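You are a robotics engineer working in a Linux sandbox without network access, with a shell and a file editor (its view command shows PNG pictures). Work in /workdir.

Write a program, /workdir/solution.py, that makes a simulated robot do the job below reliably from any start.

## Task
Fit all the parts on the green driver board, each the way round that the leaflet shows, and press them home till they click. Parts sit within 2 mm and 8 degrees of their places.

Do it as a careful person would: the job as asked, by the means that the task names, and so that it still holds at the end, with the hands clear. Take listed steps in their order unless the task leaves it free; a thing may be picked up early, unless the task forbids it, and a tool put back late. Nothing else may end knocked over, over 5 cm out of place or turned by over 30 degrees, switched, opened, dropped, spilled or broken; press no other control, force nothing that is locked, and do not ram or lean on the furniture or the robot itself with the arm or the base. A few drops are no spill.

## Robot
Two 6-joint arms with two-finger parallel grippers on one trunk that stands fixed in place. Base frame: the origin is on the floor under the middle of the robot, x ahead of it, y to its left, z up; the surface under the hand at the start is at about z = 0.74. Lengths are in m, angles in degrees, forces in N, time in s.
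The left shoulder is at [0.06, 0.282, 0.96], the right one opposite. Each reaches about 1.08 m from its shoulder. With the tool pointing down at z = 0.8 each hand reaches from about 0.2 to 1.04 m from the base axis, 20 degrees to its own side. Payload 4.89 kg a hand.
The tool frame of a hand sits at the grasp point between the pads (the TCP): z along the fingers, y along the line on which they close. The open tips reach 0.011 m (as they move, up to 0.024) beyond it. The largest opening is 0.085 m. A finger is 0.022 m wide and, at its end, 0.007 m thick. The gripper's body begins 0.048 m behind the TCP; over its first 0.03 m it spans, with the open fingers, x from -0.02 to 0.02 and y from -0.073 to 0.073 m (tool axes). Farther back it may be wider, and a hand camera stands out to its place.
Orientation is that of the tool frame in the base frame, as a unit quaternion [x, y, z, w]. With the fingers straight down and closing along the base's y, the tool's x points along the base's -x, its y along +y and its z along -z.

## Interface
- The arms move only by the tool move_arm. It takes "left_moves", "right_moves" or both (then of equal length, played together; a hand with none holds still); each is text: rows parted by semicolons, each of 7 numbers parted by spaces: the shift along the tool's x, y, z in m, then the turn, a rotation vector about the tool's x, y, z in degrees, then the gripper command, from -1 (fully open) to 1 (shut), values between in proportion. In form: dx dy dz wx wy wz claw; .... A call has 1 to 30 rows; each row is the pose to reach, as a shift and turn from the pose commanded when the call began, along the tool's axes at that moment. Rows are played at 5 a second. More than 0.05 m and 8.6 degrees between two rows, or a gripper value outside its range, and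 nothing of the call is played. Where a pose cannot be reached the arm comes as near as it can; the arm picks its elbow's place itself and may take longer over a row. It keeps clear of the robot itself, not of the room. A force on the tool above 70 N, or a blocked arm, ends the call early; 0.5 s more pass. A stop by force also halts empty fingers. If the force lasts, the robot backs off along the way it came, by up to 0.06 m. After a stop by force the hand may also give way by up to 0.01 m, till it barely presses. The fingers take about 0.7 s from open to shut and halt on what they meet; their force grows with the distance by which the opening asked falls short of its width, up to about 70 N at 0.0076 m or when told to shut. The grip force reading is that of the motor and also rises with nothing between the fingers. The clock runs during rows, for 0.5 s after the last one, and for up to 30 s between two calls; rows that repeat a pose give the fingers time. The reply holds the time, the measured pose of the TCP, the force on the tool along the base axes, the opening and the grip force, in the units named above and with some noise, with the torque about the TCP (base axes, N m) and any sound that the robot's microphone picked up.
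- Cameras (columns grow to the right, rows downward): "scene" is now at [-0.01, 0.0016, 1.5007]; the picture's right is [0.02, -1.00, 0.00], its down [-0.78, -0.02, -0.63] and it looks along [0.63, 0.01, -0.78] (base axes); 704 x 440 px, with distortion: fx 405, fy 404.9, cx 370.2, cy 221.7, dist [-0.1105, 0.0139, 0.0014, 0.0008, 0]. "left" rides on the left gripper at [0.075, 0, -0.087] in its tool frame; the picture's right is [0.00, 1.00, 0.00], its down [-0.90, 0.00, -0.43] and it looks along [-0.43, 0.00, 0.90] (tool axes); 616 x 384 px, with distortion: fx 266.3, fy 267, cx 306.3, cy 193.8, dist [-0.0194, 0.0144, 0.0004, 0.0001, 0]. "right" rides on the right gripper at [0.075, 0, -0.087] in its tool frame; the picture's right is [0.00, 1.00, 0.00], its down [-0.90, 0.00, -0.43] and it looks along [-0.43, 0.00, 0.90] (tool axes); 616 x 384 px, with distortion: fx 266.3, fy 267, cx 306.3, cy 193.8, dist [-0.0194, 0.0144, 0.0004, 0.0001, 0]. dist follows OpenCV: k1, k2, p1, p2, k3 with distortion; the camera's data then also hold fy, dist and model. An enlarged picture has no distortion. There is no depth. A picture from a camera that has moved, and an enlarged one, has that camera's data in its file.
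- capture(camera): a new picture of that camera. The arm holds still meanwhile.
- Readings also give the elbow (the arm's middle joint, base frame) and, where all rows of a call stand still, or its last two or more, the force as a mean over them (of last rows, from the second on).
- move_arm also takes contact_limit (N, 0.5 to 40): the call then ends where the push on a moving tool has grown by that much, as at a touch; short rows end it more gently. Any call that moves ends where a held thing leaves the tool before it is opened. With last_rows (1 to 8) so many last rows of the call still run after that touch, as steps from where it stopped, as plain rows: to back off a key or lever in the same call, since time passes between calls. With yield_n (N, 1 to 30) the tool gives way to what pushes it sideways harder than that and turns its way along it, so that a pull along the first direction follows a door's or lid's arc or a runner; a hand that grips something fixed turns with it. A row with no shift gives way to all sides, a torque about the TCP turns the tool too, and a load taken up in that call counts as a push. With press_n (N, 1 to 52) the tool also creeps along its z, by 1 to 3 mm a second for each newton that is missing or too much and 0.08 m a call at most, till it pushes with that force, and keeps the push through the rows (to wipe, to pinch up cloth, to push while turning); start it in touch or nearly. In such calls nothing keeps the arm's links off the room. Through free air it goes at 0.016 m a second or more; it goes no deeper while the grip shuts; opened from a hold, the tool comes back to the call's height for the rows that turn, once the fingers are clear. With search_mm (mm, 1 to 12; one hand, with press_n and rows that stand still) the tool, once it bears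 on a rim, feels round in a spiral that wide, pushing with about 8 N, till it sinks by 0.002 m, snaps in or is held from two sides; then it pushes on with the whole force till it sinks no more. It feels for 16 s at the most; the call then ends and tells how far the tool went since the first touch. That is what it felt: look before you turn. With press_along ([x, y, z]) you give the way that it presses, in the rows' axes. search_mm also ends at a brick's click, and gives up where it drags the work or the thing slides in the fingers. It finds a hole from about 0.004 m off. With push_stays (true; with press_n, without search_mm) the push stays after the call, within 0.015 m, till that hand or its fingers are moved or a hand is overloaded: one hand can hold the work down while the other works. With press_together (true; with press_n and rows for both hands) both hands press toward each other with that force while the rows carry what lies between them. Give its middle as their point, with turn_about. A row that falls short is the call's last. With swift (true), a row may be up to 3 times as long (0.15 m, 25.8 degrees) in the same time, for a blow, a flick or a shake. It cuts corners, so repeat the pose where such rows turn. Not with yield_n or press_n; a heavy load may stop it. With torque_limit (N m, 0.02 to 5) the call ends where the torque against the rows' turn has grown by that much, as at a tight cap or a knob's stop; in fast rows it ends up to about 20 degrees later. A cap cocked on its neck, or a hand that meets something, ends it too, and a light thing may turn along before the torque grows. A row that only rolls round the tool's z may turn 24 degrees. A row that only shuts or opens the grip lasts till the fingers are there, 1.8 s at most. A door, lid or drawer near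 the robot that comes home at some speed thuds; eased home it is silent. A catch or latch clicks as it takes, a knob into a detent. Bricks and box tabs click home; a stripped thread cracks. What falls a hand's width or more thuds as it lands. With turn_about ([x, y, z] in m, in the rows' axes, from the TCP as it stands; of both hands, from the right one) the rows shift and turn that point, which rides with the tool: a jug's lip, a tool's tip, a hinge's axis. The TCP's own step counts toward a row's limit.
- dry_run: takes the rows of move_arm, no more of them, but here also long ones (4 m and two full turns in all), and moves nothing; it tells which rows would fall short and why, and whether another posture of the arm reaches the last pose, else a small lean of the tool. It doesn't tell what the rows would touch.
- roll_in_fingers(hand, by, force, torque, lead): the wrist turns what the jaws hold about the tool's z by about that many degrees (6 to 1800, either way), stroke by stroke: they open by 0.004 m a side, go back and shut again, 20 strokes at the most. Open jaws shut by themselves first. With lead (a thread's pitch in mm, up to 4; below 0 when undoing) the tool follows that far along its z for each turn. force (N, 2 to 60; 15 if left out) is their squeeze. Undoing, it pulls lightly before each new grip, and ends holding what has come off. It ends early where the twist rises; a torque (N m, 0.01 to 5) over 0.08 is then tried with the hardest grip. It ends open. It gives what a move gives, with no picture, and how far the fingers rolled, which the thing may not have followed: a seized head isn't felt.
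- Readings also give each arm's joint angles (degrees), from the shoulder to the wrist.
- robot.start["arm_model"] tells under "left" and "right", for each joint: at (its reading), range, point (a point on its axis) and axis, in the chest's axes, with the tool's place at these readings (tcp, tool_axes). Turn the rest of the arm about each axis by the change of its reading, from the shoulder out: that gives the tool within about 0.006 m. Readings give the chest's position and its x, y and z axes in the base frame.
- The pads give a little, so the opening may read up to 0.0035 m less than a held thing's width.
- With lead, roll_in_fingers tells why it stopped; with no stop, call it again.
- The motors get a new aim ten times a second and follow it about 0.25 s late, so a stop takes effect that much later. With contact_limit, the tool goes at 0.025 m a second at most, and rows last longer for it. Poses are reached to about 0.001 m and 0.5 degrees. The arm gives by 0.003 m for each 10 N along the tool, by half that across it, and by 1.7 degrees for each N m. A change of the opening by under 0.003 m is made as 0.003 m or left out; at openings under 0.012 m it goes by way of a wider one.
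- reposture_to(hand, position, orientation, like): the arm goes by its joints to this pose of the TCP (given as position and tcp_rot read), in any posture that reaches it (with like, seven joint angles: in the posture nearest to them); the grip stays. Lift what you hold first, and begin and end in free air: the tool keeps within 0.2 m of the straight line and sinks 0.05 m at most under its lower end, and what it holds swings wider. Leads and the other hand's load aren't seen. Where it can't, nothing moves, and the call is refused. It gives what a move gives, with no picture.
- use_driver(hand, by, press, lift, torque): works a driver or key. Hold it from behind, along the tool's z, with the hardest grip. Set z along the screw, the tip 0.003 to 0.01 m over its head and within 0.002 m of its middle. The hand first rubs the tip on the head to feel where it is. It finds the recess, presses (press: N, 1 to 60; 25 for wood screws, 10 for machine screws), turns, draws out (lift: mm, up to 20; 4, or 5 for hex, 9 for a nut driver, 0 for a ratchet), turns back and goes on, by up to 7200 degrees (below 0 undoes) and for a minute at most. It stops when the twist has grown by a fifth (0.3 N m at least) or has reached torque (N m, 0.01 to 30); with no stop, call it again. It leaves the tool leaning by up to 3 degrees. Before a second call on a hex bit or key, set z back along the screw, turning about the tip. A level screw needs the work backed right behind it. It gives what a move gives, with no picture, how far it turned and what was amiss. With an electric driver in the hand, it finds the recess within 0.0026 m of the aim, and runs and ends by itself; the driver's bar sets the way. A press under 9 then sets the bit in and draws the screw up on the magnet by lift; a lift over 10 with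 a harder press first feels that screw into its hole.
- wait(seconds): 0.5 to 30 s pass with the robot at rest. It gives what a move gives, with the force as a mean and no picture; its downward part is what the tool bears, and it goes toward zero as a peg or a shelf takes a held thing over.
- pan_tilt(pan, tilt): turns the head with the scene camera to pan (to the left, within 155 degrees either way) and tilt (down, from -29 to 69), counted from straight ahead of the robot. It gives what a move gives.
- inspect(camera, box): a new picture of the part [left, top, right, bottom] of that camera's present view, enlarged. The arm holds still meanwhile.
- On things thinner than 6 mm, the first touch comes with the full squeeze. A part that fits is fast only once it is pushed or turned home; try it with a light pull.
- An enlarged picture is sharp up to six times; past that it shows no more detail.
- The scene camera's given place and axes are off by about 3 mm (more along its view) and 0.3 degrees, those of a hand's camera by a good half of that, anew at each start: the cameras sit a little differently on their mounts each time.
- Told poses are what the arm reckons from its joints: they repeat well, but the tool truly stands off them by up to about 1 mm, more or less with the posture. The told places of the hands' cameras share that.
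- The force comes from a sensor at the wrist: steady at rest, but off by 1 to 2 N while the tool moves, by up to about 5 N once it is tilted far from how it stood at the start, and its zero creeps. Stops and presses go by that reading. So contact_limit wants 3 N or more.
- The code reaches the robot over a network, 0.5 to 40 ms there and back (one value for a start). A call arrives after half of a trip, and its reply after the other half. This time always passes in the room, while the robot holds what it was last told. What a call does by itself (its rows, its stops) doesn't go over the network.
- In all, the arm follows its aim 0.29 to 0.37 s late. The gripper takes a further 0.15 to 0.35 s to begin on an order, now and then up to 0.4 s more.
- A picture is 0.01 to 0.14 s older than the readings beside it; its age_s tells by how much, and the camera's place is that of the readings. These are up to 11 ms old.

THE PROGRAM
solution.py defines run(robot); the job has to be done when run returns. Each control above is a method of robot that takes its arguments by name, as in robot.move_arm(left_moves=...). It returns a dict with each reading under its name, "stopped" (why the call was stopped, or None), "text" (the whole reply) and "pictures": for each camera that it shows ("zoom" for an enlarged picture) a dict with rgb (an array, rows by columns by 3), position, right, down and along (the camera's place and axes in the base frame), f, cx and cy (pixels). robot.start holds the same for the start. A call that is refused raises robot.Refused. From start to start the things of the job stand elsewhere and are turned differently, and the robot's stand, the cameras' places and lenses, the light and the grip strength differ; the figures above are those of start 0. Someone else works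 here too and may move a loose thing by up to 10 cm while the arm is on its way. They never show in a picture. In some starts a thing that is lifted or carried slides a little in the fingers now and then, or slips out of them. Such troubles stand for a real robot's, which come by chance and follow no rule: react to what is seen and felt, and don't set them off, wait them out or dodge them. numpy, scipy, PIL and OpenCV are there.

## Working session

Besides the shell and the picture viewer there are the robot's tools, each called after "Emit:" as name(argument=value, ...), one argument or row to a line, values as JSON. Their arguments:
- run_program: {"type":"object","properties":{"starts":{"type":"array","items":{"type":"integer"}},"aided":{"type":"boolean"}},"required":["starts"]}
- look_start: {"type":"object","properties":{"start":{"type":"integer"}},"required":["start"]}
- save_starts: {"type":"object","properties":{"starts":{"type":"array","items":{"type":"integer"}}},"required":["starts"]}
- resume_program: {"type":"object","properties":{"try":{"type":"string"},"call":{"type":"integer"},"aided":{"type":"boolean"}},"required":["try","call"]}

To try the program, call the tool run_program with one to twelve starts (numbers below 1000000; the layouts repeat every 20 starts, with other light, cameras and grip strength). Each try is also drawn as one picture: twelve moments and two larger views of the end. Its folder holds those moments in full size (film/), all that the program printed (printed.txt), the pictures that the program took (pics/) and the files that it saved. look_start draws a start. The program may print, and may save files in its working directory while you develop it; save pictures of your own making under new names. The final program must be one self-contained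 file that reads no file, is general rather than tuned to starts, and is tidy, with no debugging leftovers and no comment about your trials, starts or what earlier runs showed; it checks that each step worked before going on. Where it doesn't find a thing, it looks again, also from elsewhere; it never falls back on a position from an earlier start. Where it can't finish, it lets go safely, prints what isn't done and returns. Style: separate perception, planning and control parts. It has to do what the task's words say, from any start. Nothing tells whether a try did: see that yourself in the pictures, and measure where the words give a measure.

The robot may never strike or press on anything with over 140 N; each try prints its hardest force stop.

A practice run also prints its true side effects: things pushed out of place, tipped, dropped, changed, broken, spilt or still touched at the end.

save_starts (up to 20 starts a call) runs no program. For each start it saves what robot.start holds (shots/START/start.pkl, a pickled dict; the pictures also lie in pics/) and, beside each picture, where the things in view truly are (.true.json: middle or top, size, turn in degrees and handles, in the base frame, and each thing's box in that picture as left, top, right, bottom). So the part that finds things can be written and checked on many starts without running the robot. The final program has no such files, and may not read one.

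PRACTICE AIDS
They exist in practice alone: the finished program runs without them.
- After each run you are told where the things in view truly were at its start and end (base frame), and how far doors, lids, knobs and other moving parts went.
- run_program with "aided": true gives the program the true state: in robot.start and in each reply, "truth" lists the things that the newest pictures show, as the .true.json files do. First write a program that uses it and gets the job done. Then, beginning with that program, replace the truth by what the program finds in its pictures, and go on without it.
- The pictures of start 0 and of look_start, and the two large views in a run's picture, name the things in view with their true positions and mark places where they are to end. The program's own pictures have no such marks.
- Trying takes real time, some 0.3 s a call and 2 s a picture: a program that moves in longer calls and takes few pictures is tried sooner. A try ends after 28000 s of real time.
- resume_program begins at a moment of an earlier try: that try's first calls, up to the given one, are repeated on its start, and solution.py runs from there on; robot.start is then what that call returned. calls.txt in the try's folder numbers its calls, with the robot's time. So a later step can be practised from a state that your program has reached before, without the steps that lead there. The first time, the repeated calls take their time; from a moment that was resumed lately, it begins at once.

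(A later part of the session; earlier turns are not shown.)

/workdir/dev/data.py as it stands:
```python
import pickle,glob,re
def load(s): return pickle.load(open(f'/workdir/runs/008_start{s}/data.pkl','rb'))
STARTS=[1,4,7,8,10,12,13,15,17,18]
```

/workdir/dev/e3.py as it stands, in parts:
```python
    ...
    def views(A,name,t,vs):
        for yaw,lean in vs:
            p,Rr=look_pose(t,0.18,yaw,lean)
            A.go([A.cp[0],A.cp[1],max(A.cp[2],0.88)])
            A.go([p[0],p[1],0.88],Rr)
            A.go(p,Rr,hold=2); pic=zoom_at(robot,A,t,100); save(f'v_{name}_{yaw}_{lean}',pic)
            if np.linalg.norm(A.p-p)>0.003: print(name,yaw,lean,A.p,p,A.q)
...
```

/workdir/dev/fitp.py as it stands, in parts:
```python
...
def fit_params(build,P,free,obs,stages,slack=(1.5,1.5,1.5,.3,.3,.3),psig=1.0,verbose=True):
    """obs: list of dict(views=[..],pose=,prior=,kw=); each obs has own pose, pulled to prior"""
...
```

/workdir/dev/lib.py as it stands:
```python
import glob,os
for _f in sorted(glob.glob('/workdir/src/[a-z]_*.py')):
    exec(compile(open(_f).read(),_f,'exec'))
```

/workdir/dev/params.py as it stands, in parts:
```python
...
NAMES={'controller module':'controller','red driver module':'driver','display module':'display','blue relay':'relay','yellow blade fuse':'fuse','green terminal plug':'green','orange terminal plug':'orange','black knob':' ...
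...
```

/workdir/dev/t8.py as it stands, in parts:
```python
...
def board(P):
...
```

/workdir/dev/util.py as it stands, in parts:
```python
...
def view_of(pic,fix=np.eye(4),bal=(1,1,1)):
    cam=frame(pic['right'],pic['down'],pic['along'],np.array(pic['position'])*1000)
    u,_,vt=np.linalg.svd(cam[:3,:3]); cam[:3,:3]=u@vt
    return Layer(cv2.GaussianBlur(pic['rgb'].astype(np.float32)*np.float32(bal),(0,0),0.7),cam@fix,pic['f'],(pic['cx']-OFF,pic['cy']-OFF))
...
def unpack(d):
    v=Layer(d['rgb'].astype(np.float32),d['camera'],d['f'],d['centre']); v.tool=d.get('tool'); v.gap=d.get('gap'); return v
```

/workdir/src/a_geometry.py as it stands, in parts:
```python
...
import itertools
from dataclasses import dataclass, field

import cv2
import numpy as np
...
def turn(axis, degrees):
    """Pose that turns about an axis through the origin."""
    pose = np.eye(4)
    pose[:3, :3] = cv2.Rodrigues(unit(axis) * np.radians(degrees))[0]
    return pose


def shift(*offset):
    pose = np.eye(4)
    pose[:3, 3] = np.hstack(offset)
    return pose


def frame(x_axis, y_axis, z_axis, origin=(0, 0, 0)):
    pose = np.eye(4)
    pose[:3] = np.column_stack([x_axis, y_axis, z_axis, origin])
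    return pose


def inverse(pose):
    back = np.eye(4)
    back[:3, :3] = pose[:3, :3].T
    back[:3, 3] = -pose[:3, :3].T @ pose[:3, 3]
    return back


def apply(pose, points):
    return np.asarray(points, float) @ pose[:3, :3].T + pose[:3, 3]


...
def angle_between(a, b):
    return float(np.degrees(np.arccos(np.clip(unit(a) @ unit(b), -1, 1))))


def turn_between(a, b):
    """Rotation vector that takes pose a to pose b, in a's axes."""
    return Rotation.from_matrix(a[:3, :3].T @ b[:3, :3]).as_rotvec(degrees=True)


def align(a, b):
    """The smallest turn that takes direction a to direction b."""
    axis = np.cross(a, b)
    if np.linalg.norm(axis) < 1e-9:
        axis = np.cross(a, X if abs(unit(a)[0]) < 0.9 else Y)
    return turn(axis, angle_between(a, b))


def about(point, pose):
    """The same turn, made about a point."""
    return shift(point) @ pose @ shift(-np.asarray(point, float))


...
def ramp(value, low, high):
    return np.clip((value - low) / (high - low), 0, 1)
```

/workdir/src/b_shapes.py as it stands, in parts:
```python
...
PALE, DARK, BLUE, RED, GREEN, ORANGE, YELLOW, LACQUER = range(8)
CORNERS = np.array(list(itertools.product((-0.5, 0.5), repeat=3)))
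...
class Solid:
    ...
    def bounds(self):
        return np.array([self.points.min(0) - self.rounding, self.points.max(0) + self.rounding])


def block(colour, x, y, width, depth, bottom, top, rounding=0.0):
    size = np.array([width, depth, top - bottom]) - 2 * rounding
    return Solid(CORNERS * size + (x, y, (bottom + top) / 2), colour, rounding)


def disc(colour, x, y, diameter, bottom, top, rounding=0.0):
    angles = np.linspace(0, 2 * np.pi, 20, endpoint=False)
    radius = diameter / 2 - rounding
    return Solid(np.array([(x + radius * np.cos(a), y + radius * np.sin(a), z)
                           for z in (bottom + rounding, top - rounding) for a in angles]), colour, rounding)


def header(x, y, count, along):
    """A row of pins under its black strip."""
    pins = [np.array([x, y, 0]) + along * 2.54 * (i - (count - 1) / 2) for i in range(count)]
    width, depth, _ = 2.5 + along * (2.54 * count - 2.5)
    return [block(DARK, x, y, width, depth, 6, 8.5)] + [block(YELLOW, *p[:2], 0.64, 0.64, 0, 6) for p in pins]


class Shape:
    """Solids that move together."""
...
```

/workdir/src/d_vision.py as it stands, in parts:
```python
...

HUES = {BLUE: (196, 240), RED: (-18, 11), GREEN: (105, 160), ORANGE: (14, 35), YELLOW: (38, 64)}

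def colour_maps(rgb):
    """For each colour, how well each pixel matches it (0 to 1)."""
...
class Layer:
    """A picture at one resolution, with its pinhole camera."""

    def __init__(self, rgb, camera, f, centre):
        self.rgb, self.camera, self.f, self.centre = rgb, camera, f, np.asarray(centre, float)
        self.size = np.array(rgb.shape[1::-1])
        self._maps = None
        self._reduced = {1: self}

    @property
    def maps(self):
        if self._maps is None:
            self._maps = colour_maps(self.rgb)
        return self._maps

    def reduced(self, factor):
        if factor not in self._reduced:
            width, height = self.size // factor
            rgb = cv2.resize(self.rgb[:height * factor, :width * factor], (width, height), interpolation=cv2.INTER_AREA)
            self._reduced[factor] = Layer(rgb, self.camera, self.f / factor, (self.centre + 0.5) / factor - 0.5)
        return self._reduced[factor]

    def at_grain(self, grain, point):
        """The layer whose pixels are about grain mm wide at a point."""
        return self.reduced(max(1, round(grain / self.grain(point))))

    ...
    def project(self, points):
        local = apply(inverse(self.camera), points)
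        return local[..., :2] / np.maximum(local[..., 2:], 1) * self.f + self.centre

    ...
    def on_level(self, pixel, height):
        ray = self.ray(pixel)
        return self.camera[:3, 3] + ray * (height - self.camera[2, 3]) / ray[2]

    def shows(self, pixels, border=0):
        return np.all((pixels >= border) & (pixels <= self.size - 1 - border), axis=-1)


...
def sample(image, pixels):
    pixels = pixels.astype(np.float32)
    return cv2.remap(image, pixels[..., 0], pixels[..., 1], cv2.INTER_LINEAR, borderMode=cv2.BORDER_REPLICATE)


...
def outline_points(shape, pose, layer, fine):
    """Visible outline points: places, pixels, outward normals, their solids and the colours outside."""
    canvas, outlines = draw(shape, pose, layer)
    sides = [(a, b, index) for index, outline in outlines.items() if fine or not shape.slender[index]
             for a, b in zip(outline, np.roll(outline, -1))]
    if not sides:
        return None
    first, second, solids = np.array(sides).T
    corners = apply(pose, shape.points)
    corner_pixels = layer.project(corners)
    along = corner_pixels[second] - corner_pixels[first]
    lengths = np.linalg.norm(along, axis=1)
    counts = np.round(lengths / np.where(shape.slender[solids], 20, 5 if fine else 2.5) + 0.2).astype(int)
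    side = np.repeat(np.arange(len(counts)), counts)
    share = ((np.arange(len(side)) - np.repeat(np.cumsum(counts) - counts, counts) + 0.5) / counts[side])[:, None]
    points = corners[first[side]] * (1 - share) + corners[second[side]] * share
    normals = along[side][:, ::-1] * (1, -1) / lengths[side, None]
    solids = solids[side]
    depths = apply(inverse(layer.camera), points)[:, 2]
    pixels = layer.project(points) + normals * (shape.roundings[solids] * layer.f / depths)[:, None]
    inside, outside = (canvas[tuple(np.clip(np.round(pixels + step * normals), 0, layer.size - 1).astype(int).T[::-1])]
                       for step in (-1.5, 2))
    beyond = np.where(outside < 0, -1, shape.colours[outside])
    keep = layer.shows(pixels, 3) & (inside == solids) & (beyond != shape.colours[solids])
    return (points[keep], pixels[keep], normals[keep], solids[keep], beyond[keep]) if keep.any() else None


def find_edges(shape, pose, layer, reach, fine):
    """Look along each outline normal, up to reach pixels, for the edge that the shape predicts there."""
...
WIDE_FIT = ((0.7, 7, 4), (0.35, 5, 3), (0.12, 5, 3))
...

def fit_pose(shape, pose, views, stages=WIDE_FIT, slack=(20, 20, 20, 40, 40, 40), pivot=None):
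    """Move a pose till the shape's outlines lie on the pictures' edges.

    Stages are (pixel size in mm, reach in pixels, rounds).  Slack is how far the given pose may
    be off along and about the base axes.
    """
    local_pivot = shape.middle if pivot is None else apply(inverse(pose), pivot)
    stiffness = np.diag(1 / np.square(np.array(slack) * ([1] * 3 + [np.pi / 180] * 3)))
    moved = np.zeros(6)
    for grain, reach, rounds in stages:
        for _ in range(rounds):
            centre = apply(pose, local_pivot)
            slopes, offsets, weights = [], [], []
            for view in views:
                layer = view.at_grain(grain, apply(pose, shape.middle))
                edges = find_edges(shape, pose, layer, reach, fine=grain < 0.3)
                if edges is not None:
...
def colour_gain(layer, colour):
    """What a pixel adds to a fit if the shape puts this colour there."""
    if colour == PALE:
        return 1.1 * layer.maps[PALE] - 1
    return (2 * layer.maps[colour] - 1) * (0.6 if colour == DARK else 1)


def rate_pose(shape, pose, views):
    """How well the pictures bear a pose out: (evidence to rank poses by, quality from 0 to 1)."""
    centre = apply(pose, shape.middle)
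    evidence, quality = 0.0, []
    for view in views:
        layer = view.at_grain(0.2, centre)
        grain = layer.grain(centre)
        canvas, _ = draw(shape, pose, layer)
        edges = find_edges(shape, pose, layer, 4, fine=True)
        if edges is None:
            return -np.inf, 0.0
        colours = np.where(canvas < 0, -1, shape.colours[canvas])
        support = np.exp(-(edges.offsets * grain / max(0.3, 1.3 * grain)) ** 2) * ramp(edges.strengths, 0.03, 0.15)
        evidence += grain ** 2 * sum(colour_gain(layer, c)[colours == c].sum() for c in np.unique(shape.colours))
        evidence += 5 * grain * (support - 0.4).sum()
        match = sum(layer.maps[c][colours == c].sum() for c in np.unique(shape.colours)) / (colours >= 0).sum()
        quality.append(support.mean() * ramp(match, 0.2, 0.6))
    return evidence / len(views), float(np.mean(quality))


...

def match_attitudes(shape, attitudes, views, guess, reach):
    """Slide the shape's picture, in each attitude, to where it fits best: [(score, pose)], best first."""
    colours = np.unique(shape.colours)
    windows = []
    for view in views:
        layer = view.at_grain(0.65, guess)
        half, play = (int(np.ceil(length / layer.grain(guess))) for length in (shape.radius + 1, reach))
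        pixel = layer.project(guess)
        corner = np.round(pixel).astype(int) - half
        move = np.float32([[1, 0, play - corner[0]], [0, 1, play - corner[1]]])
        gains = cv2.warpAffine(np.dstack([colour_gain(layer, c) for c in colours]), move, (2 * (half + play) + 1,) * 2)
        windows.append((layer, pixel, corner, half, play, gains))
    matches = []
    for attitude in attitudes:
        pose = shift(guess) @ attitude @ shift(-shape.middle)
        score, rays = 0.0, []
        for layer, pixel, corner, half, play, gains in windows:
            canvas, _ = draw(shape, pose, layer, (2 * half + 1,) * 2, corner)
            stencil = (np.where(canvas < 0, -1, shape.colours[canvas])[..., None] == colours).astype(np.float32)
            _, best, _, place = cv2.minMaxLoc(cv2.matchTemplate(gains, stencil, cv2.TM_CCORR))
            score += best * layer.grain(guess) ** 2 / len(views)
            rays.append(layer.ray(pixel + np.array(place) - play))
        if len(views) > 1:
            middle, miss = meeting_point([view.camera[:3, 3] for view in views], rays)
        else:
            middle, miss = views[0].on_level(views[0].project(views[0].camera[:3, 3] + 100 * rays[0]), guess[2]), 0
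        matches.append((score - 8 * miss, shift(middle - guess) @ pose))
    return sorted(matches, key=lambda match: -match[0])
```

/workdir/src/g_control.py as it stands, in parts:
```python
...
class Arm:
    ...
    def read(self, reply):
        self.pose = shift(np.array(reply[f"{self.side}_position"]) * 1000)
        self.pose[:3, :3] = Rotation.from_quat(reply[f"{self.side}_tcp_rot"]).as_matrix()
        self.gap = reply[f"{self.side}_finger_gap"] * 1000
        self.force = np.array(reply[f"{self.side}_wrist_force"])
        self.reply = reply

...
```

View /workdir/tmp/a.png

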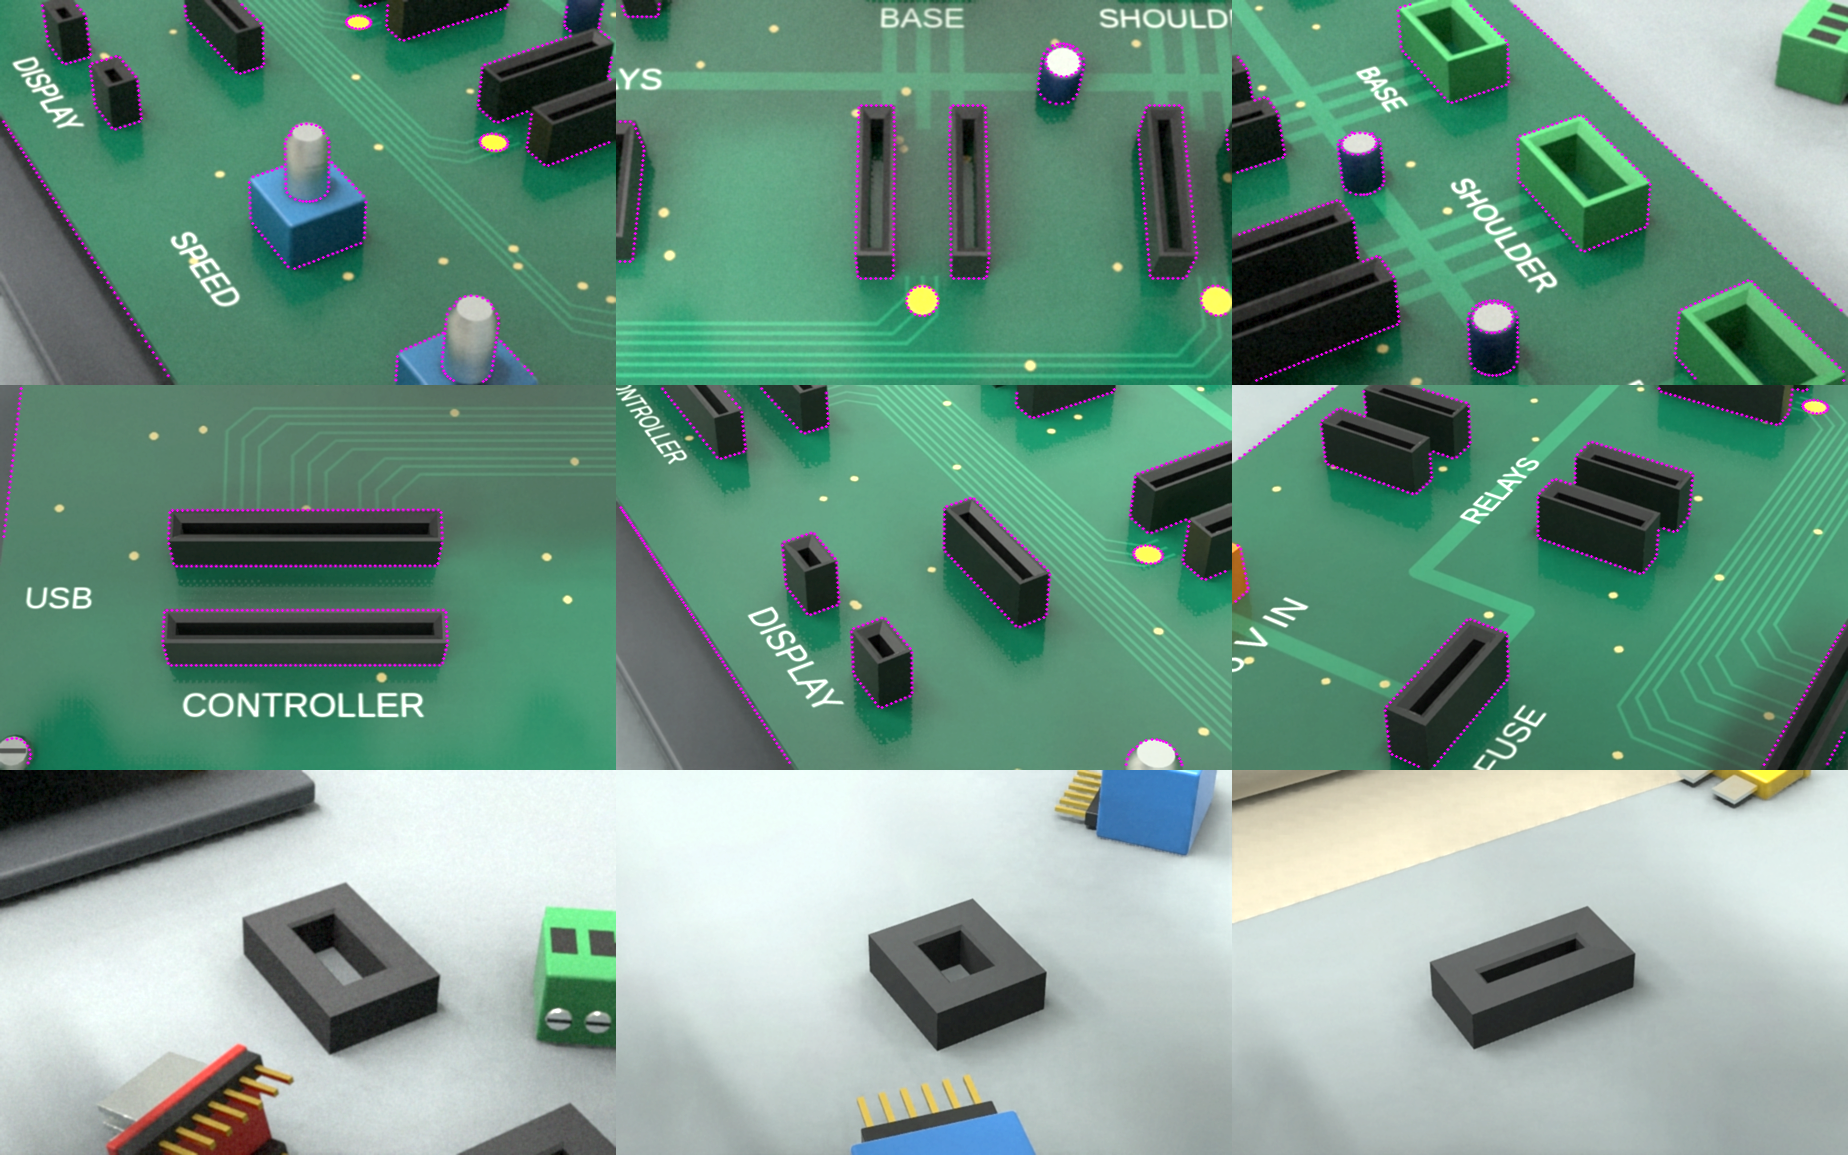

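```bash
cd /workdir/dev && cat > t10.py <<'E'
from t8 import *
log=pickle.load(open('../runs/009_start0/log.pkl','rb'))
B=shift(660,55,740)@turn(Z,-90)
def stand(P): return [block(DARK,P['x'],P['y'],P['w'],P['d'],8,15)]
for x,y,w,d in ((160,55,24,17),(-200,55,19,17),(-270,-15,12,26)):
    obs=[dict(views=[unpack(v)],pose=B.copy(),prior=B) for t,side,v in log if t[0]==x]
    fit_params(stand,dict(x=x,y=y,w=w,d=d),list('xywd'),obs,[(0.5,6),(0.35,6),(0.2,5),(0.15,5)],slack=(.5,.5,.3,.1,.1,.1),psig=3)
for s in STARTS:
    d=load(s); b=[t for t in d['things'] if t['name']=='green driver board'][0]; c=np.array(b['centre'])
    for t in d['things']:
        if t['name'] in('driver board leaflet','white basket','folded teal t-shirt') and (s<5 or 'leaf' in t['name'] or 'fold' in t['name']): print(s,t['name'][-8:],((np.array(t['centre'])-c)*1000).round()[:2],t.get('size'),t.get('yaw'),t.get('tilt'),t.get('foot_top_z'))
E
python t10.py
```

```text
med resid 0.132 {'x': 160.24, 'y': 54.85, 'w': 23.93, 'd': 16.68}
med resid 0.115 {'x': -200.43, 'y': 54.73, 'w': 19.08, 'd': 16.56}
med resid 0.134 {'x': -272.26, 'y': -15.3, 'w': 11.97, 'd': 25.18}
1  t-shirt [   5. -442.] [0.215, 0.244, 0.021] -89.0 0 [0.759, 0.783]
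1  leaflet [268.   0.] [0.42, 0.193, 0.265] -90.0 0 [0.74, 1.005]
1  t-shirt [   8. -438.] [0.215, 0.244, 0.021] -91.0 0 [0.738, 0.762]
1 e basket [  5. 465.] [0.3, 0.23, 0.08] 0.0 0 [0.74, 0.82]
4  leaflet [276. -39.] [0.42, 0.193, 0.265] -91.0 0 [0.74, 1.005]
4  t-shirt [   5. -442.] [0.215, 0.244, 0.021] -89.0 0 [0.759, 0.783]
4 e basket [  5. 465.] [0.3, 0.23, 0.08] 0.0 0 [0.74, 0.82]
4  t-shirt [   8. -438.] [0.215, 0.244, 0.021] -91.0 0 [0.738, 0.762]
7  t-shirt [   5. -442.] [0.215, 0.244, 0.021] -89.0 0 [0.759, 0.783]
7  leaflet [277.  -1.] [0.42, 0.193, 0.265] -90.0 0 [0.74, 1.005]
7  t-shirt [   8. -438.] [0.215, 0.244, 0.021] -91.0 0 [0.738, 0.762]
8  t-shirt [   5. -442.] [0.215, 0.244, 0.021] -89.0 0 [0.759, 0.783]
8  leaflet [275.  32.] [0.42, 0.193, 0.265] -91.0 0 [0.74, 1.005]
8  t-shirt [   8. -438.] [0.215, 0.244, 0.021] -91.0 0 [0.738, 0.762]
10  leaflet [268.   0.] [0.42, 0.193, 0.265] -90.0 0 [0.74, 1.005]
10  t-shirt [   5. -442.] [0.215, 0.244, 0.021] -89.0 0 [0.759, 0.783]
10  t-shirt [   8. -438.] [0.215, 0.244, 0.021] -91.0 0 [0.738, 0.762]
12  t-shirt [   5. -442.] [0.215, 0.244, 0.021] -89.0 0 [0.759, 0.783]
12  leaflet [269.  67.] [0.42, 0.193, 0.265] -90.0 0 [0.74, 1.005]
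12  t-shirt [   8. -438.] [0.215, 0.244, 0.021] -91.0 0 [0.738, 0.762]
13  leaflet [277. -10.] [0.42, 0.193, 0.265] -90.0 0 [0.74, 1.005]
13  t-shirt [   6. -442.] [0.215, 0.244, 0.021] -89.0 0 [0.759, 0.783]
13  t-shirt [   8. -438.] [0.215, 0.244, 0.021] -91.0 0 [0.738, 0.762]
15  leaflet [268.   0.] [0.42, 0.193, 0.265] -90.0 0 [0.74, 1.005]
15  t-shirt [   5. -442.] [0.215, 0.244, 0.021] -89.0 0 [0.759, 0.783]
15  t-shirt [   8. -438.] [0.215, 0.244, 0.021] -91.0 0 [0.738, 0.762]
17  leaflet [268.   0.] [0.42, 0.193, 0.265] -90.0 0 [0.74, 1.005]
17  t-shirt [   6. -442.] [0.215, 0.244, 0.021] -89.0 0 [0.759, 0.783]
17  t-shirt [   9. -438.] [0.215, 0.244, 0.021] -91.0 0 [0.738, 0.762]
18  leaflet [277. -33.] [0.42, 0.193, 0.265] -90.0 0 [0.74, 1.005]
18  t-shirt [   6. -442.] [0.215, 0.244, 0.021] -89.0 0 [0.759, 0.783]
18  t-shirt [   8. -438.] [0.215, 0.244, 0.021] -91.0 0 [0.738, 0.762]
```

```bash
cd /workdir && cat > src/c_models.py <<'E'


@dataclass
class Hold:
    """A pair of opposite faces that the fingers can close on."""
    heading: float      # direction of closing, from the part's x axis
    width: float
    half_length: float  # the faces' extent across the direction of closing ...
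    bottom: float       # ... and along the part's z
    top: float
    middle: tuple = (0, 0)
    lowest: float = -99  # the pads must stay above this z


@dataclass(eq=False)
class Kind:
    """A sort of part."""
    name: str
    colour: int
    solids: list
    holds: list
    sides: tuple             # the part's axes that can point up while it lies on a side
    ways_round: int = 1      # how many turns about z leave it the same
    spare_lean: tuple = (0,)  # leans from which it settles upright; empty if it cannot stand
    seat_height: float = 30
    press_at: tuple = (0, 0)

    def __post_init__(self):
        self.shape = Shape(self.solids)
        self.symmetries = [turn(Z, 360 * i / self.ways_round) for i in range(self.ways_round)]


def plug(name, colour, ways):
    width = 5 * ways
    places = 5 * (np.arange(ways) - (ways - 1) / 2)
    tongue = np.array([(sx * (width / 2 - 0.9 - inset), sy * (3.05 - inset), z) for sx in (-1, 1) for sy in (-1, 1)
                       for inset, z in ((0.9, 0), (0, 0.9), (0, 6))])
    solids = [block(colour, 0, 0, width, 12, 6, 18.8, 0.5), Solid(tongue, colour),
              *[block(DARK, x, 6.02, 3.3, 0.04, 9, 14.4) for x in places],
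              *[disc(PALE, x, -1.5, 3.55, 18.8, 19.05) for x in places]]
    return Kind(name, colour, solids, [Hold(0, width, 6, 6, 18.8), Hold(90, 12, width / 2, 6, 18.8)], (X, -X, Y, -Y))


CONTROLLER = Kind(
    "controller", BLUE,
    [block(BLUE, -2, 0, 45, 18, 8.5, 10.1, 0.2), *header(0, 7.6, 14, X), *header(0, -7.6, 14, X),
     block(PALE, -20.4, 0, 8.1, 7.6, 10.1, 14.1, 0.5), block(PALE, -10.3, 0, 3.3, 3.3, 10.1, 11),
     block(DARK, -1, 0, 8, 8, 10.1, 11.1), block(PALE, 11.4, 0, 4.5, 4.5, 10.1, 12)],
    [Hold(90, 18, 11, 7, 10.1), Hold(0, 45, 9, 8.5, 10.1, (-2, 0))], (Y + 0.12 * Z, -Y + 0.12 * Z), press_at=(-2, 0))
DRIVER = Kind(
    "driver", RED,
    [block(RED, 0, 0, 16, 20.6, 8.5, 10.1, 0.2), *header(6.35, 0, 8, Y), *header(-6.35, 0, 8, Y),
     block(PALE, 0, 3, 8.8, 12, 10.1, 21.9), disc(YELLOW, 0, -7.1, 4.7, 10.1, 12.1, 0.3)],
    [Hold(0, 8.8, 6, 11, 21.9, (0, 3), 11.6), Hold(90, 20.6, 8, 6, 10.1), Hold(0, 16, 10, 8.5, 10.1)],
    (X - 0.29 * Z, -X - 0.29 * Z), spare_lean=(0, 6, 12), press_at=(0, 3))
DISPLAY = Kind(
    "display", BLUE,
    [block(BLUE, 0, 0, 27.9, 27.9, 8.5, 10.1, 0.2), *header(0, 12, 7, X), *header(10.45, -12, 2, X),
     *header(-10.45, -12, 2, X), block(DARK, 0, -1, 26.6, 16.8, 10.1, 12.1),
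     block(ORANGE, 0, -11.7, 12, 4.6, 10.1, 10.4)],
    [Hold(0, 27.9, 11, 7.5, 10.1), Hold(90, 27.9, 11, 7.5, 10.1)], (Y + 0.18 * Z,))
RELAY = Kind(
    "relay", BLUE, [block(BLUE, 0, 0, 15.6, 19, 8.5, 24, 0.5), *header(5.8, 0, 6, Y), *header(-5.8, 0, 6, Y)],
    [Hold(0, 15.6, 9.5, 8.5, 24), Hold(90, 19, 7.8, 8.5, 24)], (X, Y), ways_round=2)
FUSE = Kind(
    "fuse", YELLOW,
    [block(YELLOW, 0, 0, 18.2, 4.1, 6, 16.5, 0.4), block(YELLOW, 0, 0, 18.8, 5, 16.5, 18.5, 0.4),
     block(PALE, 4.6, 0, 5.2, 0.8, 0, 6), block(PALE, -4.6, 0, 5.2, 0.8, 0, 6)],
    [Hold(0, 18.5, 2.2, 9, 18.5), Hold(90, 5, 9, 12, 18.5)], (Y + 0.05 * Z,), ways_round=2, spare_lean=())
GREEN_PLUG = plug("green plug", GREEN, 3)
ORANGE_PLUG = plug("orange plug", ORANGE, 2)
KNOB = Kind(
    "knob", DARK,
    [disc(DARK, 0, 0, 17.1, 0, 11.6, 0.2), disc(PALE, 0, 0, 12.6, 15, 15.3),
     Solid(np.vstack([disc(DARK, 0, 0, 16.4, 11.6, 12).points, disc(DARK, 0, 0, 14.9, 14.6, 15).points]), DARK)],
    [Hold(heading, 17, 3, 1, 11.6) for heading in (0, 45, 90, 135)], (Y,), ways_round=24, seat_height=37)
KINDS = (CONTROLLER, DRIVER, DISPLAY, RELAY, FUSE, GREEN_PLUG, ORANGE_PLUG, KNOB)


@dataclass(eq=False)
class Seat:
    """A place on the board and the kind of part that belongs there."""
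    label: str
    kind: Kind
    x: float
    y: float

    @property
    def pose(self):
        return shift(self.x, self.y, self.kind.seat_height)


# The leaflet's steps, in its order.
SEATS = (Seat("CONTROLLER", CONTROLLER, -66, -42),
         Seat("BASE", DRIVER, 8, 8), Seat("SHOULDER", DRIVER, 48, 8), Seat("ELBOW", DRIVER, 88, 8),
         Seat("DISPLAY", DISPLAY, 2, -42), Seat("RELAYS, far", RELAY, -40, 48), Seat("RELAYS, near", RELAY, -40, 8),
         Seat("FUSE", FUSE, -86, 8),
         Seat("BASE", GREEN_PLUG, 8, 52), Seat("SHOULDER", GREEN_PLUG, 48, 52), Seat("ELBOW", GREEN_PLUG, 88, 52),
         Seat("6 V IN", ORANGE_PLUG, -86, 52), Seat("SPEED", KNOB, 52, -42), Seat("TRIM", KNOB, 90, -42))

TABLE_HEIGHT = 740
MAT_TOP, PRINT_TOP, SOCKET_TOP = 8, 28, 36


def socket_solids(seat):
    """What stands on the board to take a part."""
    kind, x, y = seat.kind, seat.x, seat.y
    if kind is KNOB:
        return [block(BLUE, x, y, 12, 12, PRINT_TOP, SOCKET_TOP, 0.3), disc(PALE, x, y, 5.95, SOCKET_TOP, 43.8),
                disc(PALE, x, y, 4.5, 43.8, 45.3)]
    single = {FUSE: (DARK, 18.8, 5.9), GREEN_PLUG: (GREEN, 17.8, 10.6), ORANGE_PLUG: (ORANGE, 12.8, 10.6)}
    if kind in single:
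        return [block(single[kind][0], x, y, *single[kind][1:], PRINT_TOP, SOCKET_TOP)]
    strips = [solid.bounds for solid in kind.solids if solid.colour == DARK and solid.bounds[0, 2] == 6]
    marks = [disc(YELLOW, x, y - 14.5, 4.3, PRINT_TOP, PRINT_TOP + 0.05)] if kind is DRIVER else []
    return marks + [block(DARK, *((low + high) / 2)[:2] + (x, y), *(high - low)[:2] + 2.3, PRINT_TOP, SOCKET_TOP)
                    for low, high in strips]


BOARD_SOLIDS = [block(LACQUER, 0, 0, 220, 140, PRINT_TOP - 1.6, PRINT_TOP),
                *[solid for seat in SEATS for solid in socket_solids(seat)],
                *[disc(DARK, x, 27, 6, PRINT_TOP, 35) for x in (28, 68)],
                *[disc(PALE, x, 27, 5, 35, 35.1) for x in (28, 68)],
                *[disc(PALE, x, y, 4.1, PRINT_TOP, 29.5) for x in (-105, 105) for y in (-65, 65)]]
BASE_PLATE = block(DARK, 0, 0, 240, 160, MAT_TOP, 14)
MAT = block(PALE, 0, 0, 620, 320, 0, MAT_TOP)
STANDS = [block(DARK, x, y, width, depth, MAT_TOP, 15) for x, y, width, depth in (
    (160, 55, 24, 16.6), (210, 55, 24, 16.6), (260, 55, 24, 16.6), (-200, 55, 19, 16.6), (-272, -15, 12, 25.2))]
# Room that is left to whatever stands beside and behind the mat.
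KEEP_OUT = [block(PALE, -500, 5, 302, 310, 0, 84), block(PALE, -520, 5, 270, 280, 0, 135),
            block(PALE, 490, 5, 316, 260, 0, 48),
            *[block(PALE, 0, y + 100, 600, 200, 0, (y - 160) * 1.37) for y in range(170, 370, 10)]]


def tip_reach(gap):
    """How far the fingertips stand beyond the TCP at an opening."""
    return float(np.interp(gap, (0, 9, 17, 25, 34, 42.5, 53, 64, 75, 85),
                           (24.2, 24.5, 24.4, 24, 23.1, 22.2, 20.3, 17.8, 14.6, 11)))


def pad_solids(gap):
    """The two finger pads as the camera sees them, in the tool's frame."""
    tip = tip_reach(gap)
    outline = [(6.1 + 4.75 * np.cos(a), tip - 4.75 + 4.75 * np.sin(a)) for a in np.linspace(0, np.pi / 2, 5)]
    return [Solid(np.array([(sx * x, side * (gap / 2 + y), z) for x, z in outline + [(10.85, tip - 30)]
                            for sx in (-1, 1) for y in (-0.2, 6.35)]), DARK) for side in (-1, 1)]


def finger_solids(gap):
    """Boxes round both pads, the plates behind them and the links that carry them."""
    tip, inner = tip_reach(gap), gap / 2
    spans = ((11, 0, 6.6, 38, 0), (8, 6.6, 13, 40, 7), (14, 0, 25, 62, 38))
    return [block(DARK, 0, side * (inner + (near + far) / 2), 2 * half, far - near, tip - back, tip - front)
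            for half, near, far, back, front in spans for side in (-1, 1)]


# Knuckles, body, flange, side box and camera.
HAND_SOLIDS = [block(DARK, 0, 0, 36, 110, -60, -34), block(DARK, 0, 0, 40, 146, -92, -52),
               block(DARK, 0, 0, 76, 84, -200, -100), block(DARK, -43, 0, 26, 40, -124, -83),
               block(DARK, 69, 0, 62, 34, -130, -85)]
E
python - <<'E'
s=open('/workdir/src/d_vision.py').read()
s=s.replace('''    def __init__(self, rgb, camera, f, centre):
        self.rgb, self.camera, self.f, self.centre = rgb, camera, f, np.asarray(centre, float)
        self.size = np.array(rgb.shape[1::-1])
        self._maps = None
        self._reduced = {1: self}

    @property
    def maps(self):
        if self._maps is None:
            self._maps = colour_maps(self.rgb)
        return self._maps
''','''    def __init__(self, rgb, camera, f, centre, covers=()):
        self.rgb, self.camera, self.f, self.centre = rgb, camera, f, np.asarray(centre, float)
        self.covers = covers
        self.size = np.array(rgb.shape[1::-1])
        self._reduced = {1: self}

    @cached_property
    def maps(self):
        return colour_maps(self.rgb)

    @cached_property
    def seen(self):
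        """The pixels that the hand and what it holds leave free."""
        return ~self.mask(self.covers, 1.5 * self.f / 110 + 1)

    def mask(self, outlines, border):
        """The pixels within a border of any of these convex sets of points."""
        mask = np.zeros(self.size[::-1], np.uint8)
        for points in outlines:
            hull = cv2.convexHull(np.round(self.project(points)).astype(np.int32))
            cv2.fillConvexPoly(mask, hull, 1)
            cv2.polylines(mask, [hull], True, 1, max(1, round(2 * border)))
        return mask > 0
''')
s=s.replace("Layer(rgb, self.camera, self.f / factor, (self.centre + 0.5) / factor - 0.5)","Layer(rgb, self.camera, self.f / factor, (self.centre + 0.5) / factor - 0.5, self.covers)")
s=s.replace('''    inside, outside = (canvas[tuple(np.clip(np.round(pixels + step * normals), 0, layer.size - 1).astype(int).T[::-1])]
                       for step in (-1.5, 2))
''','''    inner, outer = (tuple(np.clip(np.round(pixels + step * normals), 0, layer.size - 1).astype(int).T[::-1])
                    for step in (-1.5, 2))
    inside, outside = canvas[inner], canvas[outer]
''')
s=s.replace("keep = layer.shows(pixels, 3) & (inside","keep = layer.shows(pixels, 3) & layer.seen[outer] & (inside")
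s=s.replace('''def fit_pose(shape, pose, views, stages=WIDE_FIT, slack=(20, 20, 20, 40, 40, 40), pivot=None):''','''def fit_pose(shape, pose, views, stages=WIDE_FIT, slack=(20, 20, 20, 40, 40, 40), axes=np.eye(4), pivot=None):''')
s=s.replace("be off along and about the base axes.","be off along and about some axes.")
s=s.replace('''    stiffness = np.diag(1 / np.square(np.array(slack) * ([1] * 3 + [np.pi / 180] * 3)))
''','''    give = np.kron(np.eye(2), axes[:3, :3]) / (np.array(slack) * ([1] * 3 + [np.pi / 180] * 3))
    stiffness = give @ give.T
''')
s=s.replace('''        return 1.1 * layer.maps[PALE] - 1
    return (2 * layer.maps[colour] - 1) * (0.6 if colour == DARK else 1)''','''        return (1.1 * layer.maps[PALE] - 1) * layer.seen
    return (2 * layer.maps[colour] - 1) * (0.6 if colour == DARK else 1) * layer.seen''')
s=s.replace("colours = np.where(canvas < 0, -1, shape.colours[canvas])\n        support","colours = np.where((canvas < 0) | ~layer.seen, -1, shape.colours[canvas])\n        support")
s=s.replace("def match_attitudes(shape, attitudes, views, guess, reach):","def match_attitudes(shape, attitudes, views, guess, reach, grain=0.65):").replace("layer = view.at_grain(0.65, guess)","layer = view.at_grain(grain, guess)")
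open('/workdir/src/d_vision.py','w').write(s)
s=open('/workdir/src/a_geometry.py').read()
s=s.replace("from dataclasses import dataclass, field\n","from dataclasses import dataclass, field\nfrom functools import cache, cached_property\n")
open('/workdir/src/a_geometry.py','w').write(s)
E
cd dev && cat > t11.py <<'E'
from ortho import *
from data import *
for s in STARTS:
    d=load(s); b=[t for t in d['things'] if t['name']=='green driver board'][0]
    B=shift(b['centre'][0]*1000,b['centre'][1]*1000,740)@turn(Z,-90)
    for side in('left','right'):
        vs=[view_of(e['pic']) for e in d['log'] if e['tag'] in('surveyz0','surveyz1') and e['side']==side]
        out=[]
        sg=-1 if side=='left' else 1
        for P in ([[sg*x,y,8] for x in range(130,300,8) for y in range(-140,140,8)],[[sg*x,y,0] for x in range(0,300,8) for y in range(-280,-180,8)],[[sg*x,y,28] for x in range(0,100,4) for y in range(-60,60,4)],[[x,y,40] for x in range(380,480,8) for y in range(-80,80,8)]):
            W=apply(B,P); px=np.vstack([sample(v.rgb,v.project(W)[None])[0][v.shows(v.project(W))] for v in vs])
            if len(px):
                m=np.median(px,0); h=cv2.cvtColor(m[None,None],cv2.COLOR_RGB2HSV)[0,0]; out.append(f'{m.round()} h{h[0]:.0f} s{h[1]:.2f}')
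        print(s,side[0],' | '.join(out))
E
python t11.py
```

```text
1 l [73. 83. 86.] h195 s0.15 | [114. 115. 104.] h65 s0.10 | [33. 60. 48.] h153 s0.44
1 r [69. 79. 81.] h193 s0.15 | [130. 131. 118.] h65 s0.10 | [17. 48. 36.] h157 s0.65 | [20. 59. 60.] h181 s0.66
4 l [71. 75. 78.] h202 s0.09 | [115. 109.  97.] h40 s0.16 | [17. 45. 33.] h153 s0.62
4 r [65. 69. 72.] h204 s0.11 | [112. 108.  97.] h41 s0.14 | [22. 46. 35.] h154 s0.53 | [23. 56. 58.] h183 s0.60
7 l [ 91. 102. 106.] h193 s0.14 | [143. 144. 129.] h64 s0.11 | [36. 67. 52.] h152 s0.45
7 r [82. 93. 96.] h194 s0.15 | [154. 156. 140.] h66 s0.10 | [21. 57. 43.] h156 s0.62 | [26. 71. 73.] h182 s0.64
8 l [75. 89. 97.] h202 s0.22 | [126. 132. 124.] h106 s0.06 | [22. 55. 44.] h160 s0.60
8 r [67. 78. 84.] h203 s0.20 | [113. 116. 109.] h84 s0.06 | [17. 47. 37.] h160 s0.65 | [20. 58. 62.] h185 s0.68
10 l [82. 90. 96.] h205 s0.14 | [127. 124. 114.] h47 s0.11 | [20. 54. 42.] h158 s0.64
10 r [61. 68. 67.] h179 s0.09 | [123. 119. 103.] h49 s0.16 | [20. 44. 33.] h152 s0.55 | [25. 58. 58.] h179 s0.57
12 l [ 90.  99. 100.] h187 s0.10 | [146. 144. 128.] h52 s0.13 | [32. 64. 49.] h153 s0.51
12 r [63. 71. 73.] h188 s0.14 | [116. 117. 105.] h64 s0.10 | [20. 46. 35.] h154 s0.56 | [23. 62. 62.] h180 s0.63
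13 l [90. 97. 96.] h173 s0.07 | [148. 143. 124.] h47 s0.16 | [22. 60. 43.] h152 s0.64
13 r [ 98. 106. 103.] h152 s0.07 | [158. 152. 128.] h48 s0.19 | [45. 81. 60.] h145 s0.45 | [38. 88. 83.] h174 s0.57
15 l [ 99. 109. 114.] h200 s0.13 | [164. 161. 147.] h48 s0.10 | [25. 65. 49.] h156 s0.62
15 r [103. 108. 109.] h190 s0.05 | [178. 166. 149.] h36 s0.16 | [48. 85. 65.] h148 s0.44 | [37. 82. 82.] h180 s0.55
17 l [91. 97. 98.] h186 s0.07 | [155. 148. 131.] h43 s0.15 | [22. 57. 41.] h152 s0.61
17 r [86. 95. 95.] h182 s0.10 | [156. 154. 135.] h53 s0.13 | [37. 68. 53.] h151 s0.46 | [35. 81. 80.] h179 s0.57
18 l [79. 85. 88.] h196 s0.10 | [130. 126. 112.] h45 s0.14 | [20. 53. 39.] h153 s0.62
18 r [82. 88. 89.] h191 s0.07 | [150. 142. 126.] h41 s0.16 | [30. 57. 45.] h152 s0.47 | [33. 77. 77.] h181 s0.57
```

```bash
cd /workdir && sed -i 's/GREEN: (105, 160)/GREEN: (105, 162)/' src/d_vision.py && cat > src/e_scene.py <<'E'


# ======================================================================================
# Perception: the camera, the board and the parts
# ======================================================================================

@dataclass(eq=False)
class Thing:
    """A loose thing.  Its kind and pose are known once it has been looked at closely."""
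    colour: int
    outline: np.ndarray
    kind: Kind = None
    pose: np.ndarray = None

    @property
    def middle(self):
        if self.kind:
            return apply(self.pose, self.kind.shape.middle)
        return (self.outline.min(0) + self.outline.max(0)) / 2

    @property
    def length(self):
        return np.linalg.norm(self.outline[:, None, :2] - self.outline[None, :, :2], axis=2).max()


def corners_of(solid):
    low, high = solid.bounds
    return (low + high) / 2 + CORNERS * (high - low)


def edge_support(shape, pose, views, tolerance):
    """The share of a shape's outline that has an edge within about that many mm."""
    shares = []
    for view in views:
        centre = apply(pose, shape.middle)
        layer = view.at_grain(0.2, centre)
        edges = find_edges(shape, pose, layer, 4, fine=True)
        if edges is not None:
            misses = edges.offsets * layer.grain(centre) / tolerance
            shares.append(np.exp(-misses ** 2) * ramp(edges.strengths, 0.03, 0.15))
    return float(np.hstack(shares).mean()) if shares else 0.0


def find_camera_fix(views, tool):
    """From pictures of the open fingers: (how well they fit, the camera's true pose in its told one)."""
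    pads, camera = Shape(pad_solids(85.1)), views[0].camera
    fits = []
    for start in itertools.product((-1.5, 1.5), (-1.5, 1.5), (-3, 0, 3)):
        pose = fit_pose(pads, tool @ shift(start), views, ((0.7, 6, 3), (0.35, 5, 2), (0.12, 5, 3)),
                        (3, 3, 3, 0.1, 0.1, 0.1), pivot=camera[:3, 3])
        fits.append((edge_support(pads, pose, views, 0.25), pose))
    support, pose = max(fits, key=lambda fit: fit[0])
    return support, inverse(camera) @ tool @ inverse(pose) @ camera


def white_balance(views, board):
    """Gains that give the mat its usual colour in these pictures."""
    points = apply(board, [(x, y, MAT_TOP) for x in range(-300, 300, 6) for y in range(-150, 150, 6)
                           if abs(x) > 135 or abs(y) > 95])
    samples = [sample(view.rgb, view.project(points)[None])[0][view.shows(view.project(points))] for view in views]
    grey = np.median(np.vstack(samples), axis=0)
    return np.float32(grey[1] * np.array([0.94, 1, 1.02]) / grey)


def board_shape(fitted):
    """The board with the parts that are on it."""
    parts = [Solid(apply(seat.pose, solid.points), solid.colour, solid.rounding) for seat in fitted
             for solid in seat.kind.solids if solid.bounds[1, 2] + seat.kind.seat_height > SOCKET_TOP + 0.1]
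    return Shape(BOARD_SOLIDS + parts)


def find_board(views):
    """The board's pose from wide pictures, or None."""
    shape = board_shape([])
    guesses = []
    for view in views:
        green = cv2.morphologyEx(np.uint8((view.maps[GREEN] > 0.5) & view.seen), cv2.MORPH_CLOSE, np.ones((5, 5)))
        count, _, stats, centres = cv2.connectedComponentsWithStats(cv2.erode(green, np.ones((7, 7))))
        guesses += [(stats[i, cv2.CC_STAT_AREA], view, centres[i]) for i in range(1, count)]
    attitudes = [turn(Z, heading) for heading in range(0, 360, 6)]
    for _, view, pixel in sorted(guesses, key=lambda guess: -guess[0])[:3]:
        guess = view.on_level(pixel, TABLE_HEIGHT + shape.middle[2])
        fits = []
        for _, pose in match_attitudes(shape, attitudes, [view], guess, 70, grain=2.5)[:4]:
            pose = fit_pose(shape, pose, views, ((2.5, 6, 5), (1.2, 5, 5)), (20, 20, 2, 0.1, 0.1, 10))
            fits.append((edge_support(shape, pose, views, 1.5), pose))
        support, pose = max(fits, key=lambda fit: fit[0])
        if support > 0.45:
            return pose
    return None


def find_things(views, board):
    """Blobs of the parts' colours on the table and the mat."""
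    found = []
    for view in views:
        grain = view.grain(view.on_level(view.size / 2, board[2, 3]))
        fixed = [apply(board, corners_of(solid)) for solid in [BOARD_SOLIDS[0], BASE_PLATE] + STANDS]
        allowed = view.seen & ~view.mask([np.vstack(fixed[:2])], 2 / grain)
        allowed &= view.mask([apply(board, corners_of(block(PALE, -2, -95, 690, 530, 0, 12)))], 0)
        value = view.rgb.max(2)
        surround = cv2.medianBlur(np.uint8(np.clip(value, 0, 255)), int(32 / grain) * 2 + 1)
        vivid = (view.maps[BLUE:YELLOW + 1].max(0) > 0.5) & (np.ptp(view.rgb, axis=2) > 0.13 * surround) & allowed
        dark = (value < 0.55 * surround) & allowed & ~view.mask(fixed[2:], 3 / grain)
        blobs = cv2.morphologyEx(np.uint8(vivid | dark), cv2.MORPH_CLOSE, round_kernel(3.5 / grain))
        blobs = filled(blobs, 300 / grain ** 2)
        blobs = cv2.morphologyEx(blobs, cv2.MORPH_OPEN, round_kernel(4.5 / grain))
        count, labels = cv2.connectedComponents(blobs)
        for label in range(1, count):
            inside = labels == label
            areas = {colour: (inside & vivid & (view.maps[colour] > 0.5)).sum() * grain ** 2 for colour in HUES}
            colour = max(areas, key=lambda c: areas[c] * (8 if c == RED else 1))
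            if areas[colour] < (6 if colour == RED else 40):
                colour = DARK
            pixels = cv2.convexHull(cv2.findNonZero(np.uint8(inside)))[:, 0]
            thing = Thing(colour, np.array([view.on_level(pixel, board[2, 3] + 14) for pixel in pixels]))
            cut = not (view.shows(pixels, 2).all() and view.seen[cv2.dilate(np.uint8(inside), None) > 0].all())
            area = inside.sum() * grain ** 2
            if thing.length < 90 and area > (150 if colour == DARK else 50):
                found.append((cut, -area, thing))
    things = []
    for cut, _, thing in sorted(found, key=lambda entry: entry[:2]):
        if all(np.linalg.norm(thing.middle - other.middle) > (24 if cut else 15) for other in things):
            things.append(thing)
    return things


def round_kernel(diameter):
    return cv2.getStructuringElement(cv2.MORPH_ELLIPSE, (int(diameter / 2) * 2 + 1,) * 2)


def filled(mask, largest):
    """A mask with its holes up to that area filled."""
    _, labels, stats, _ = cv2.connectedComponentsWithStats(1 - mask, connectivity=4)
    return mask | np.uint8(stats[labels, cv2.CC_STAT_AREA] < largest)


def attitudes_of(kind):
    """Ways in which a part may lie, each at several headings."""
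    ups = [Z, -Z, *kind.sides, *[up for up in (X, -X, Y, -Y) if all(up @ side < 0.9 for side in kind.sides)]]
    attitudes = []
    for index, up in enumerate(ups):
        if any(angle_between(apply(same, up), other) < 20 for same in kind.symmetries for other in ups[:index]):
            continue
        span = 360 / kind.ways_round if index < 2 else 360
        attitudes += [turn(Z, heading) @ align(up, Z) for heading in np.arange(0, span, 15)]
    return attitudes


def variants_of(kind, pose):
    """A pose turned over in the ways that leave a part looking much the same."""
    middle = kind.shape.middle
    return [pose @ about(middle, turn(axis, angle)) for axis, angle in ((Z, 180), (X, 180), (Y, 180), (Z, 90), (Z, -90))]


def recognise(kinds, views, guess):
    """Which of the kinds lies near a point, and how: (kind, pose, quality)."""
    fits = []
    for kind in kinds:
        tried = []
        for _, pose in match_attitudes(kind.shape, attitudes_of(kind), views, guess, 14):
            if all(np.linalg.norm(turn_between(pose, other)) > 20 for other in tried):
                tried.append(pose)
                pose = fit_pose(kind.shape, pose, views)
                fits.append((*rate_pose(kind.shape, pose, views), kind, pose))
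            if len(tried) == 4:
                break
    _, _, kind, best = max(fits, key=lambda fit: fit[0])
    for pose in [best] + variants_of(kind, best):
        pose = fit_pose(kind.shape, pose, views)
        fits.append((*rate_pose(kind.shape, pose, views), kind, pose))
    _, quality, kind, pose = max(fits, key=lambda fit: fit[0])
    if kind is KNOB and angle_between(pose[:3, 2], Z) > 10:
        across = apply(inverse(pose), pose[:3, 3] + np.cross(Z, pose[:3, 2]))
        pose = pose @ turn(Z, np.degrees(np.arctan2(across[1], across[0])))
    return kind, pose, quality
E
cd dev && cat > t12.py <<'E'
from ortho import *
from data import *
from params import NAMES
import time,sys
def sview(e,bal=(1,1,1)):
    v=view_of(e['pic'],bal=bal); tool=np.eye(4); tool[:3,:3]=e['R']; tool[:3,3]=e['p']*1000
    v.covers=[apply(tool,corners_of(s)) for s in finger_solids(e['gap']*1000)]; return v
COL=dict(controller=BLUE,driver=RED,display=BLUE,relay=BLUE,fuse=YELLOW,green=GREEN,orange=ORANGE,knob=DARK)
if __name__=='__main__':
  ims=[]
  for s in STARTS:
    d=load(s); b=[t for t in d['things'] if t['name']=='green driver board'][0]; t0=time.time()
    B=find_board([sview(e) for e in d['log'] if e['tag']=='survey0']); t1=time.time()-t0
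    if B is None: print(s,'no board'); B=shift(b['centre'][0]*1000,b['centre'][1]*1000,740)@turn(Z,-90)
    es=[e for e in d['log'] if e['tag'] in('surveyz0','surveyz1')]
    bal={side:white_balance([sview(e) for e in es if e['side']==side],B) for side in('left','right')}
    vs=[sview(e,bal[e['side']]) for e in es]; t0=time.time(); T=find_things(vs,B)
    print(s,(B[:3,3]-np.r_[b['centre'][:2],.74]*1000).round(1),round(np.degrees(np.arctan2(B[1,0],B[0,0])),1),round(t1,1),round(time.time()-t0,1),len(T))
    left=list(T); seen=[]
    for t in d['things']:
        if t['name'] not in NAMES: continue
        c=np.array(t['centre'])*1000
        if any(np.linalg.norm(c-o)<4 for o in seen): continue
        seen.append(c); k=NAMES[t['name']]; m=min(T,key=lambda x:np.linalg.norm(x.middle[:2]-c[:2])); e=np.linalg.norm(m.middle[:2]-c[:2])
        if e>7 or m.colour!=COL[k]: print('   BAD',k,apply(inverse(B),c).round(),round(e),m.colour)
        if e<15 and m in left: left.remove(m)
    for m in left: print('   EXTRA',m.colour,apply(inverse(B),m.middle).round(),round(m.length))
E
time python t12.py
```

```text
1 no board
1 [0. 0. 0.] -90.0 2.9 0.6 14
4 no board
4 [0. 0. 0.] -90.0 2.9 0.6 14
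   BAD controller [-174. -184.    6.] 11 2
   BAD driver [125. 135.  15.] 60 3
   BAD display [-115. -217.    6.] 7 2
   EXTRA 2 [-195. -192.   14.] 18
7 no board
7 [0. 0. 0.] -90.0 2.7 0.7 16
   BAD knob [ 267. -209.    8.] 10 1
   BAD controller [ -19. -120.   15.] 41 2
   BAD controller [ -49. -113.   15.] 71 2
   EXTRA 3 [264. 104.  14.] 15
   EXTRA 1 [333. -83.  14.] 51
8 no board
8 [0. 0. 0.] -90.0 2.9 0.6 14
   BAD display [-292. -115.   14.] 12 2
   BAD green [242.  16.  14.] 8 4
   BAD knob [ 216. -101.   15.] 10 1
10 [ 1.  -1.4 -0.5] -90.1 1.0 0.6 11
   BAD display [-285. -176.    9.] 10 2
   BAD relay [ 39. 135.  16.] 148 3
   BAD green [205. 133.  14.] 108 3
   BAD green [-73. 137.  14.] 219 5
   BAD knob [ -22. -220.    7.] 8 1
12 no board
12 [0. 0. 0.] -90.0 3.1 0.7 15
   BAD driver [264. -15.  19.] 11 3
   EXTRA 1 [334. -38.  14.] 65
13 no board
13 [0. 0. 0.] -90.0 4.3 0.7 15
   EXTRA 1 [-260. -167.   14.] 27
15 no board
15 [0. 0. 0.] -90.0 4.0 0.7 14
17 no board
17 [0. 0. 0.] -90.0 3.1 0.7 14
   BAD display [-214. -220.    6.] 8 2
   BAD knob [ 185. -122.   15.] 51 3
   EXTRA 1 [-342. -112.   14.] 27
18 [ 0.7 -1.5 -2.6] -89.8 1.4 0.8 14
   BAD driver [178. 128.  18.] 9 3
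   BAD driver [276. -63.  18.] 8 3
   BAD display [-206. -197.    9.] 9 2
real	0m36.405s
user	0m34.435s
sys	0m0.922s
```

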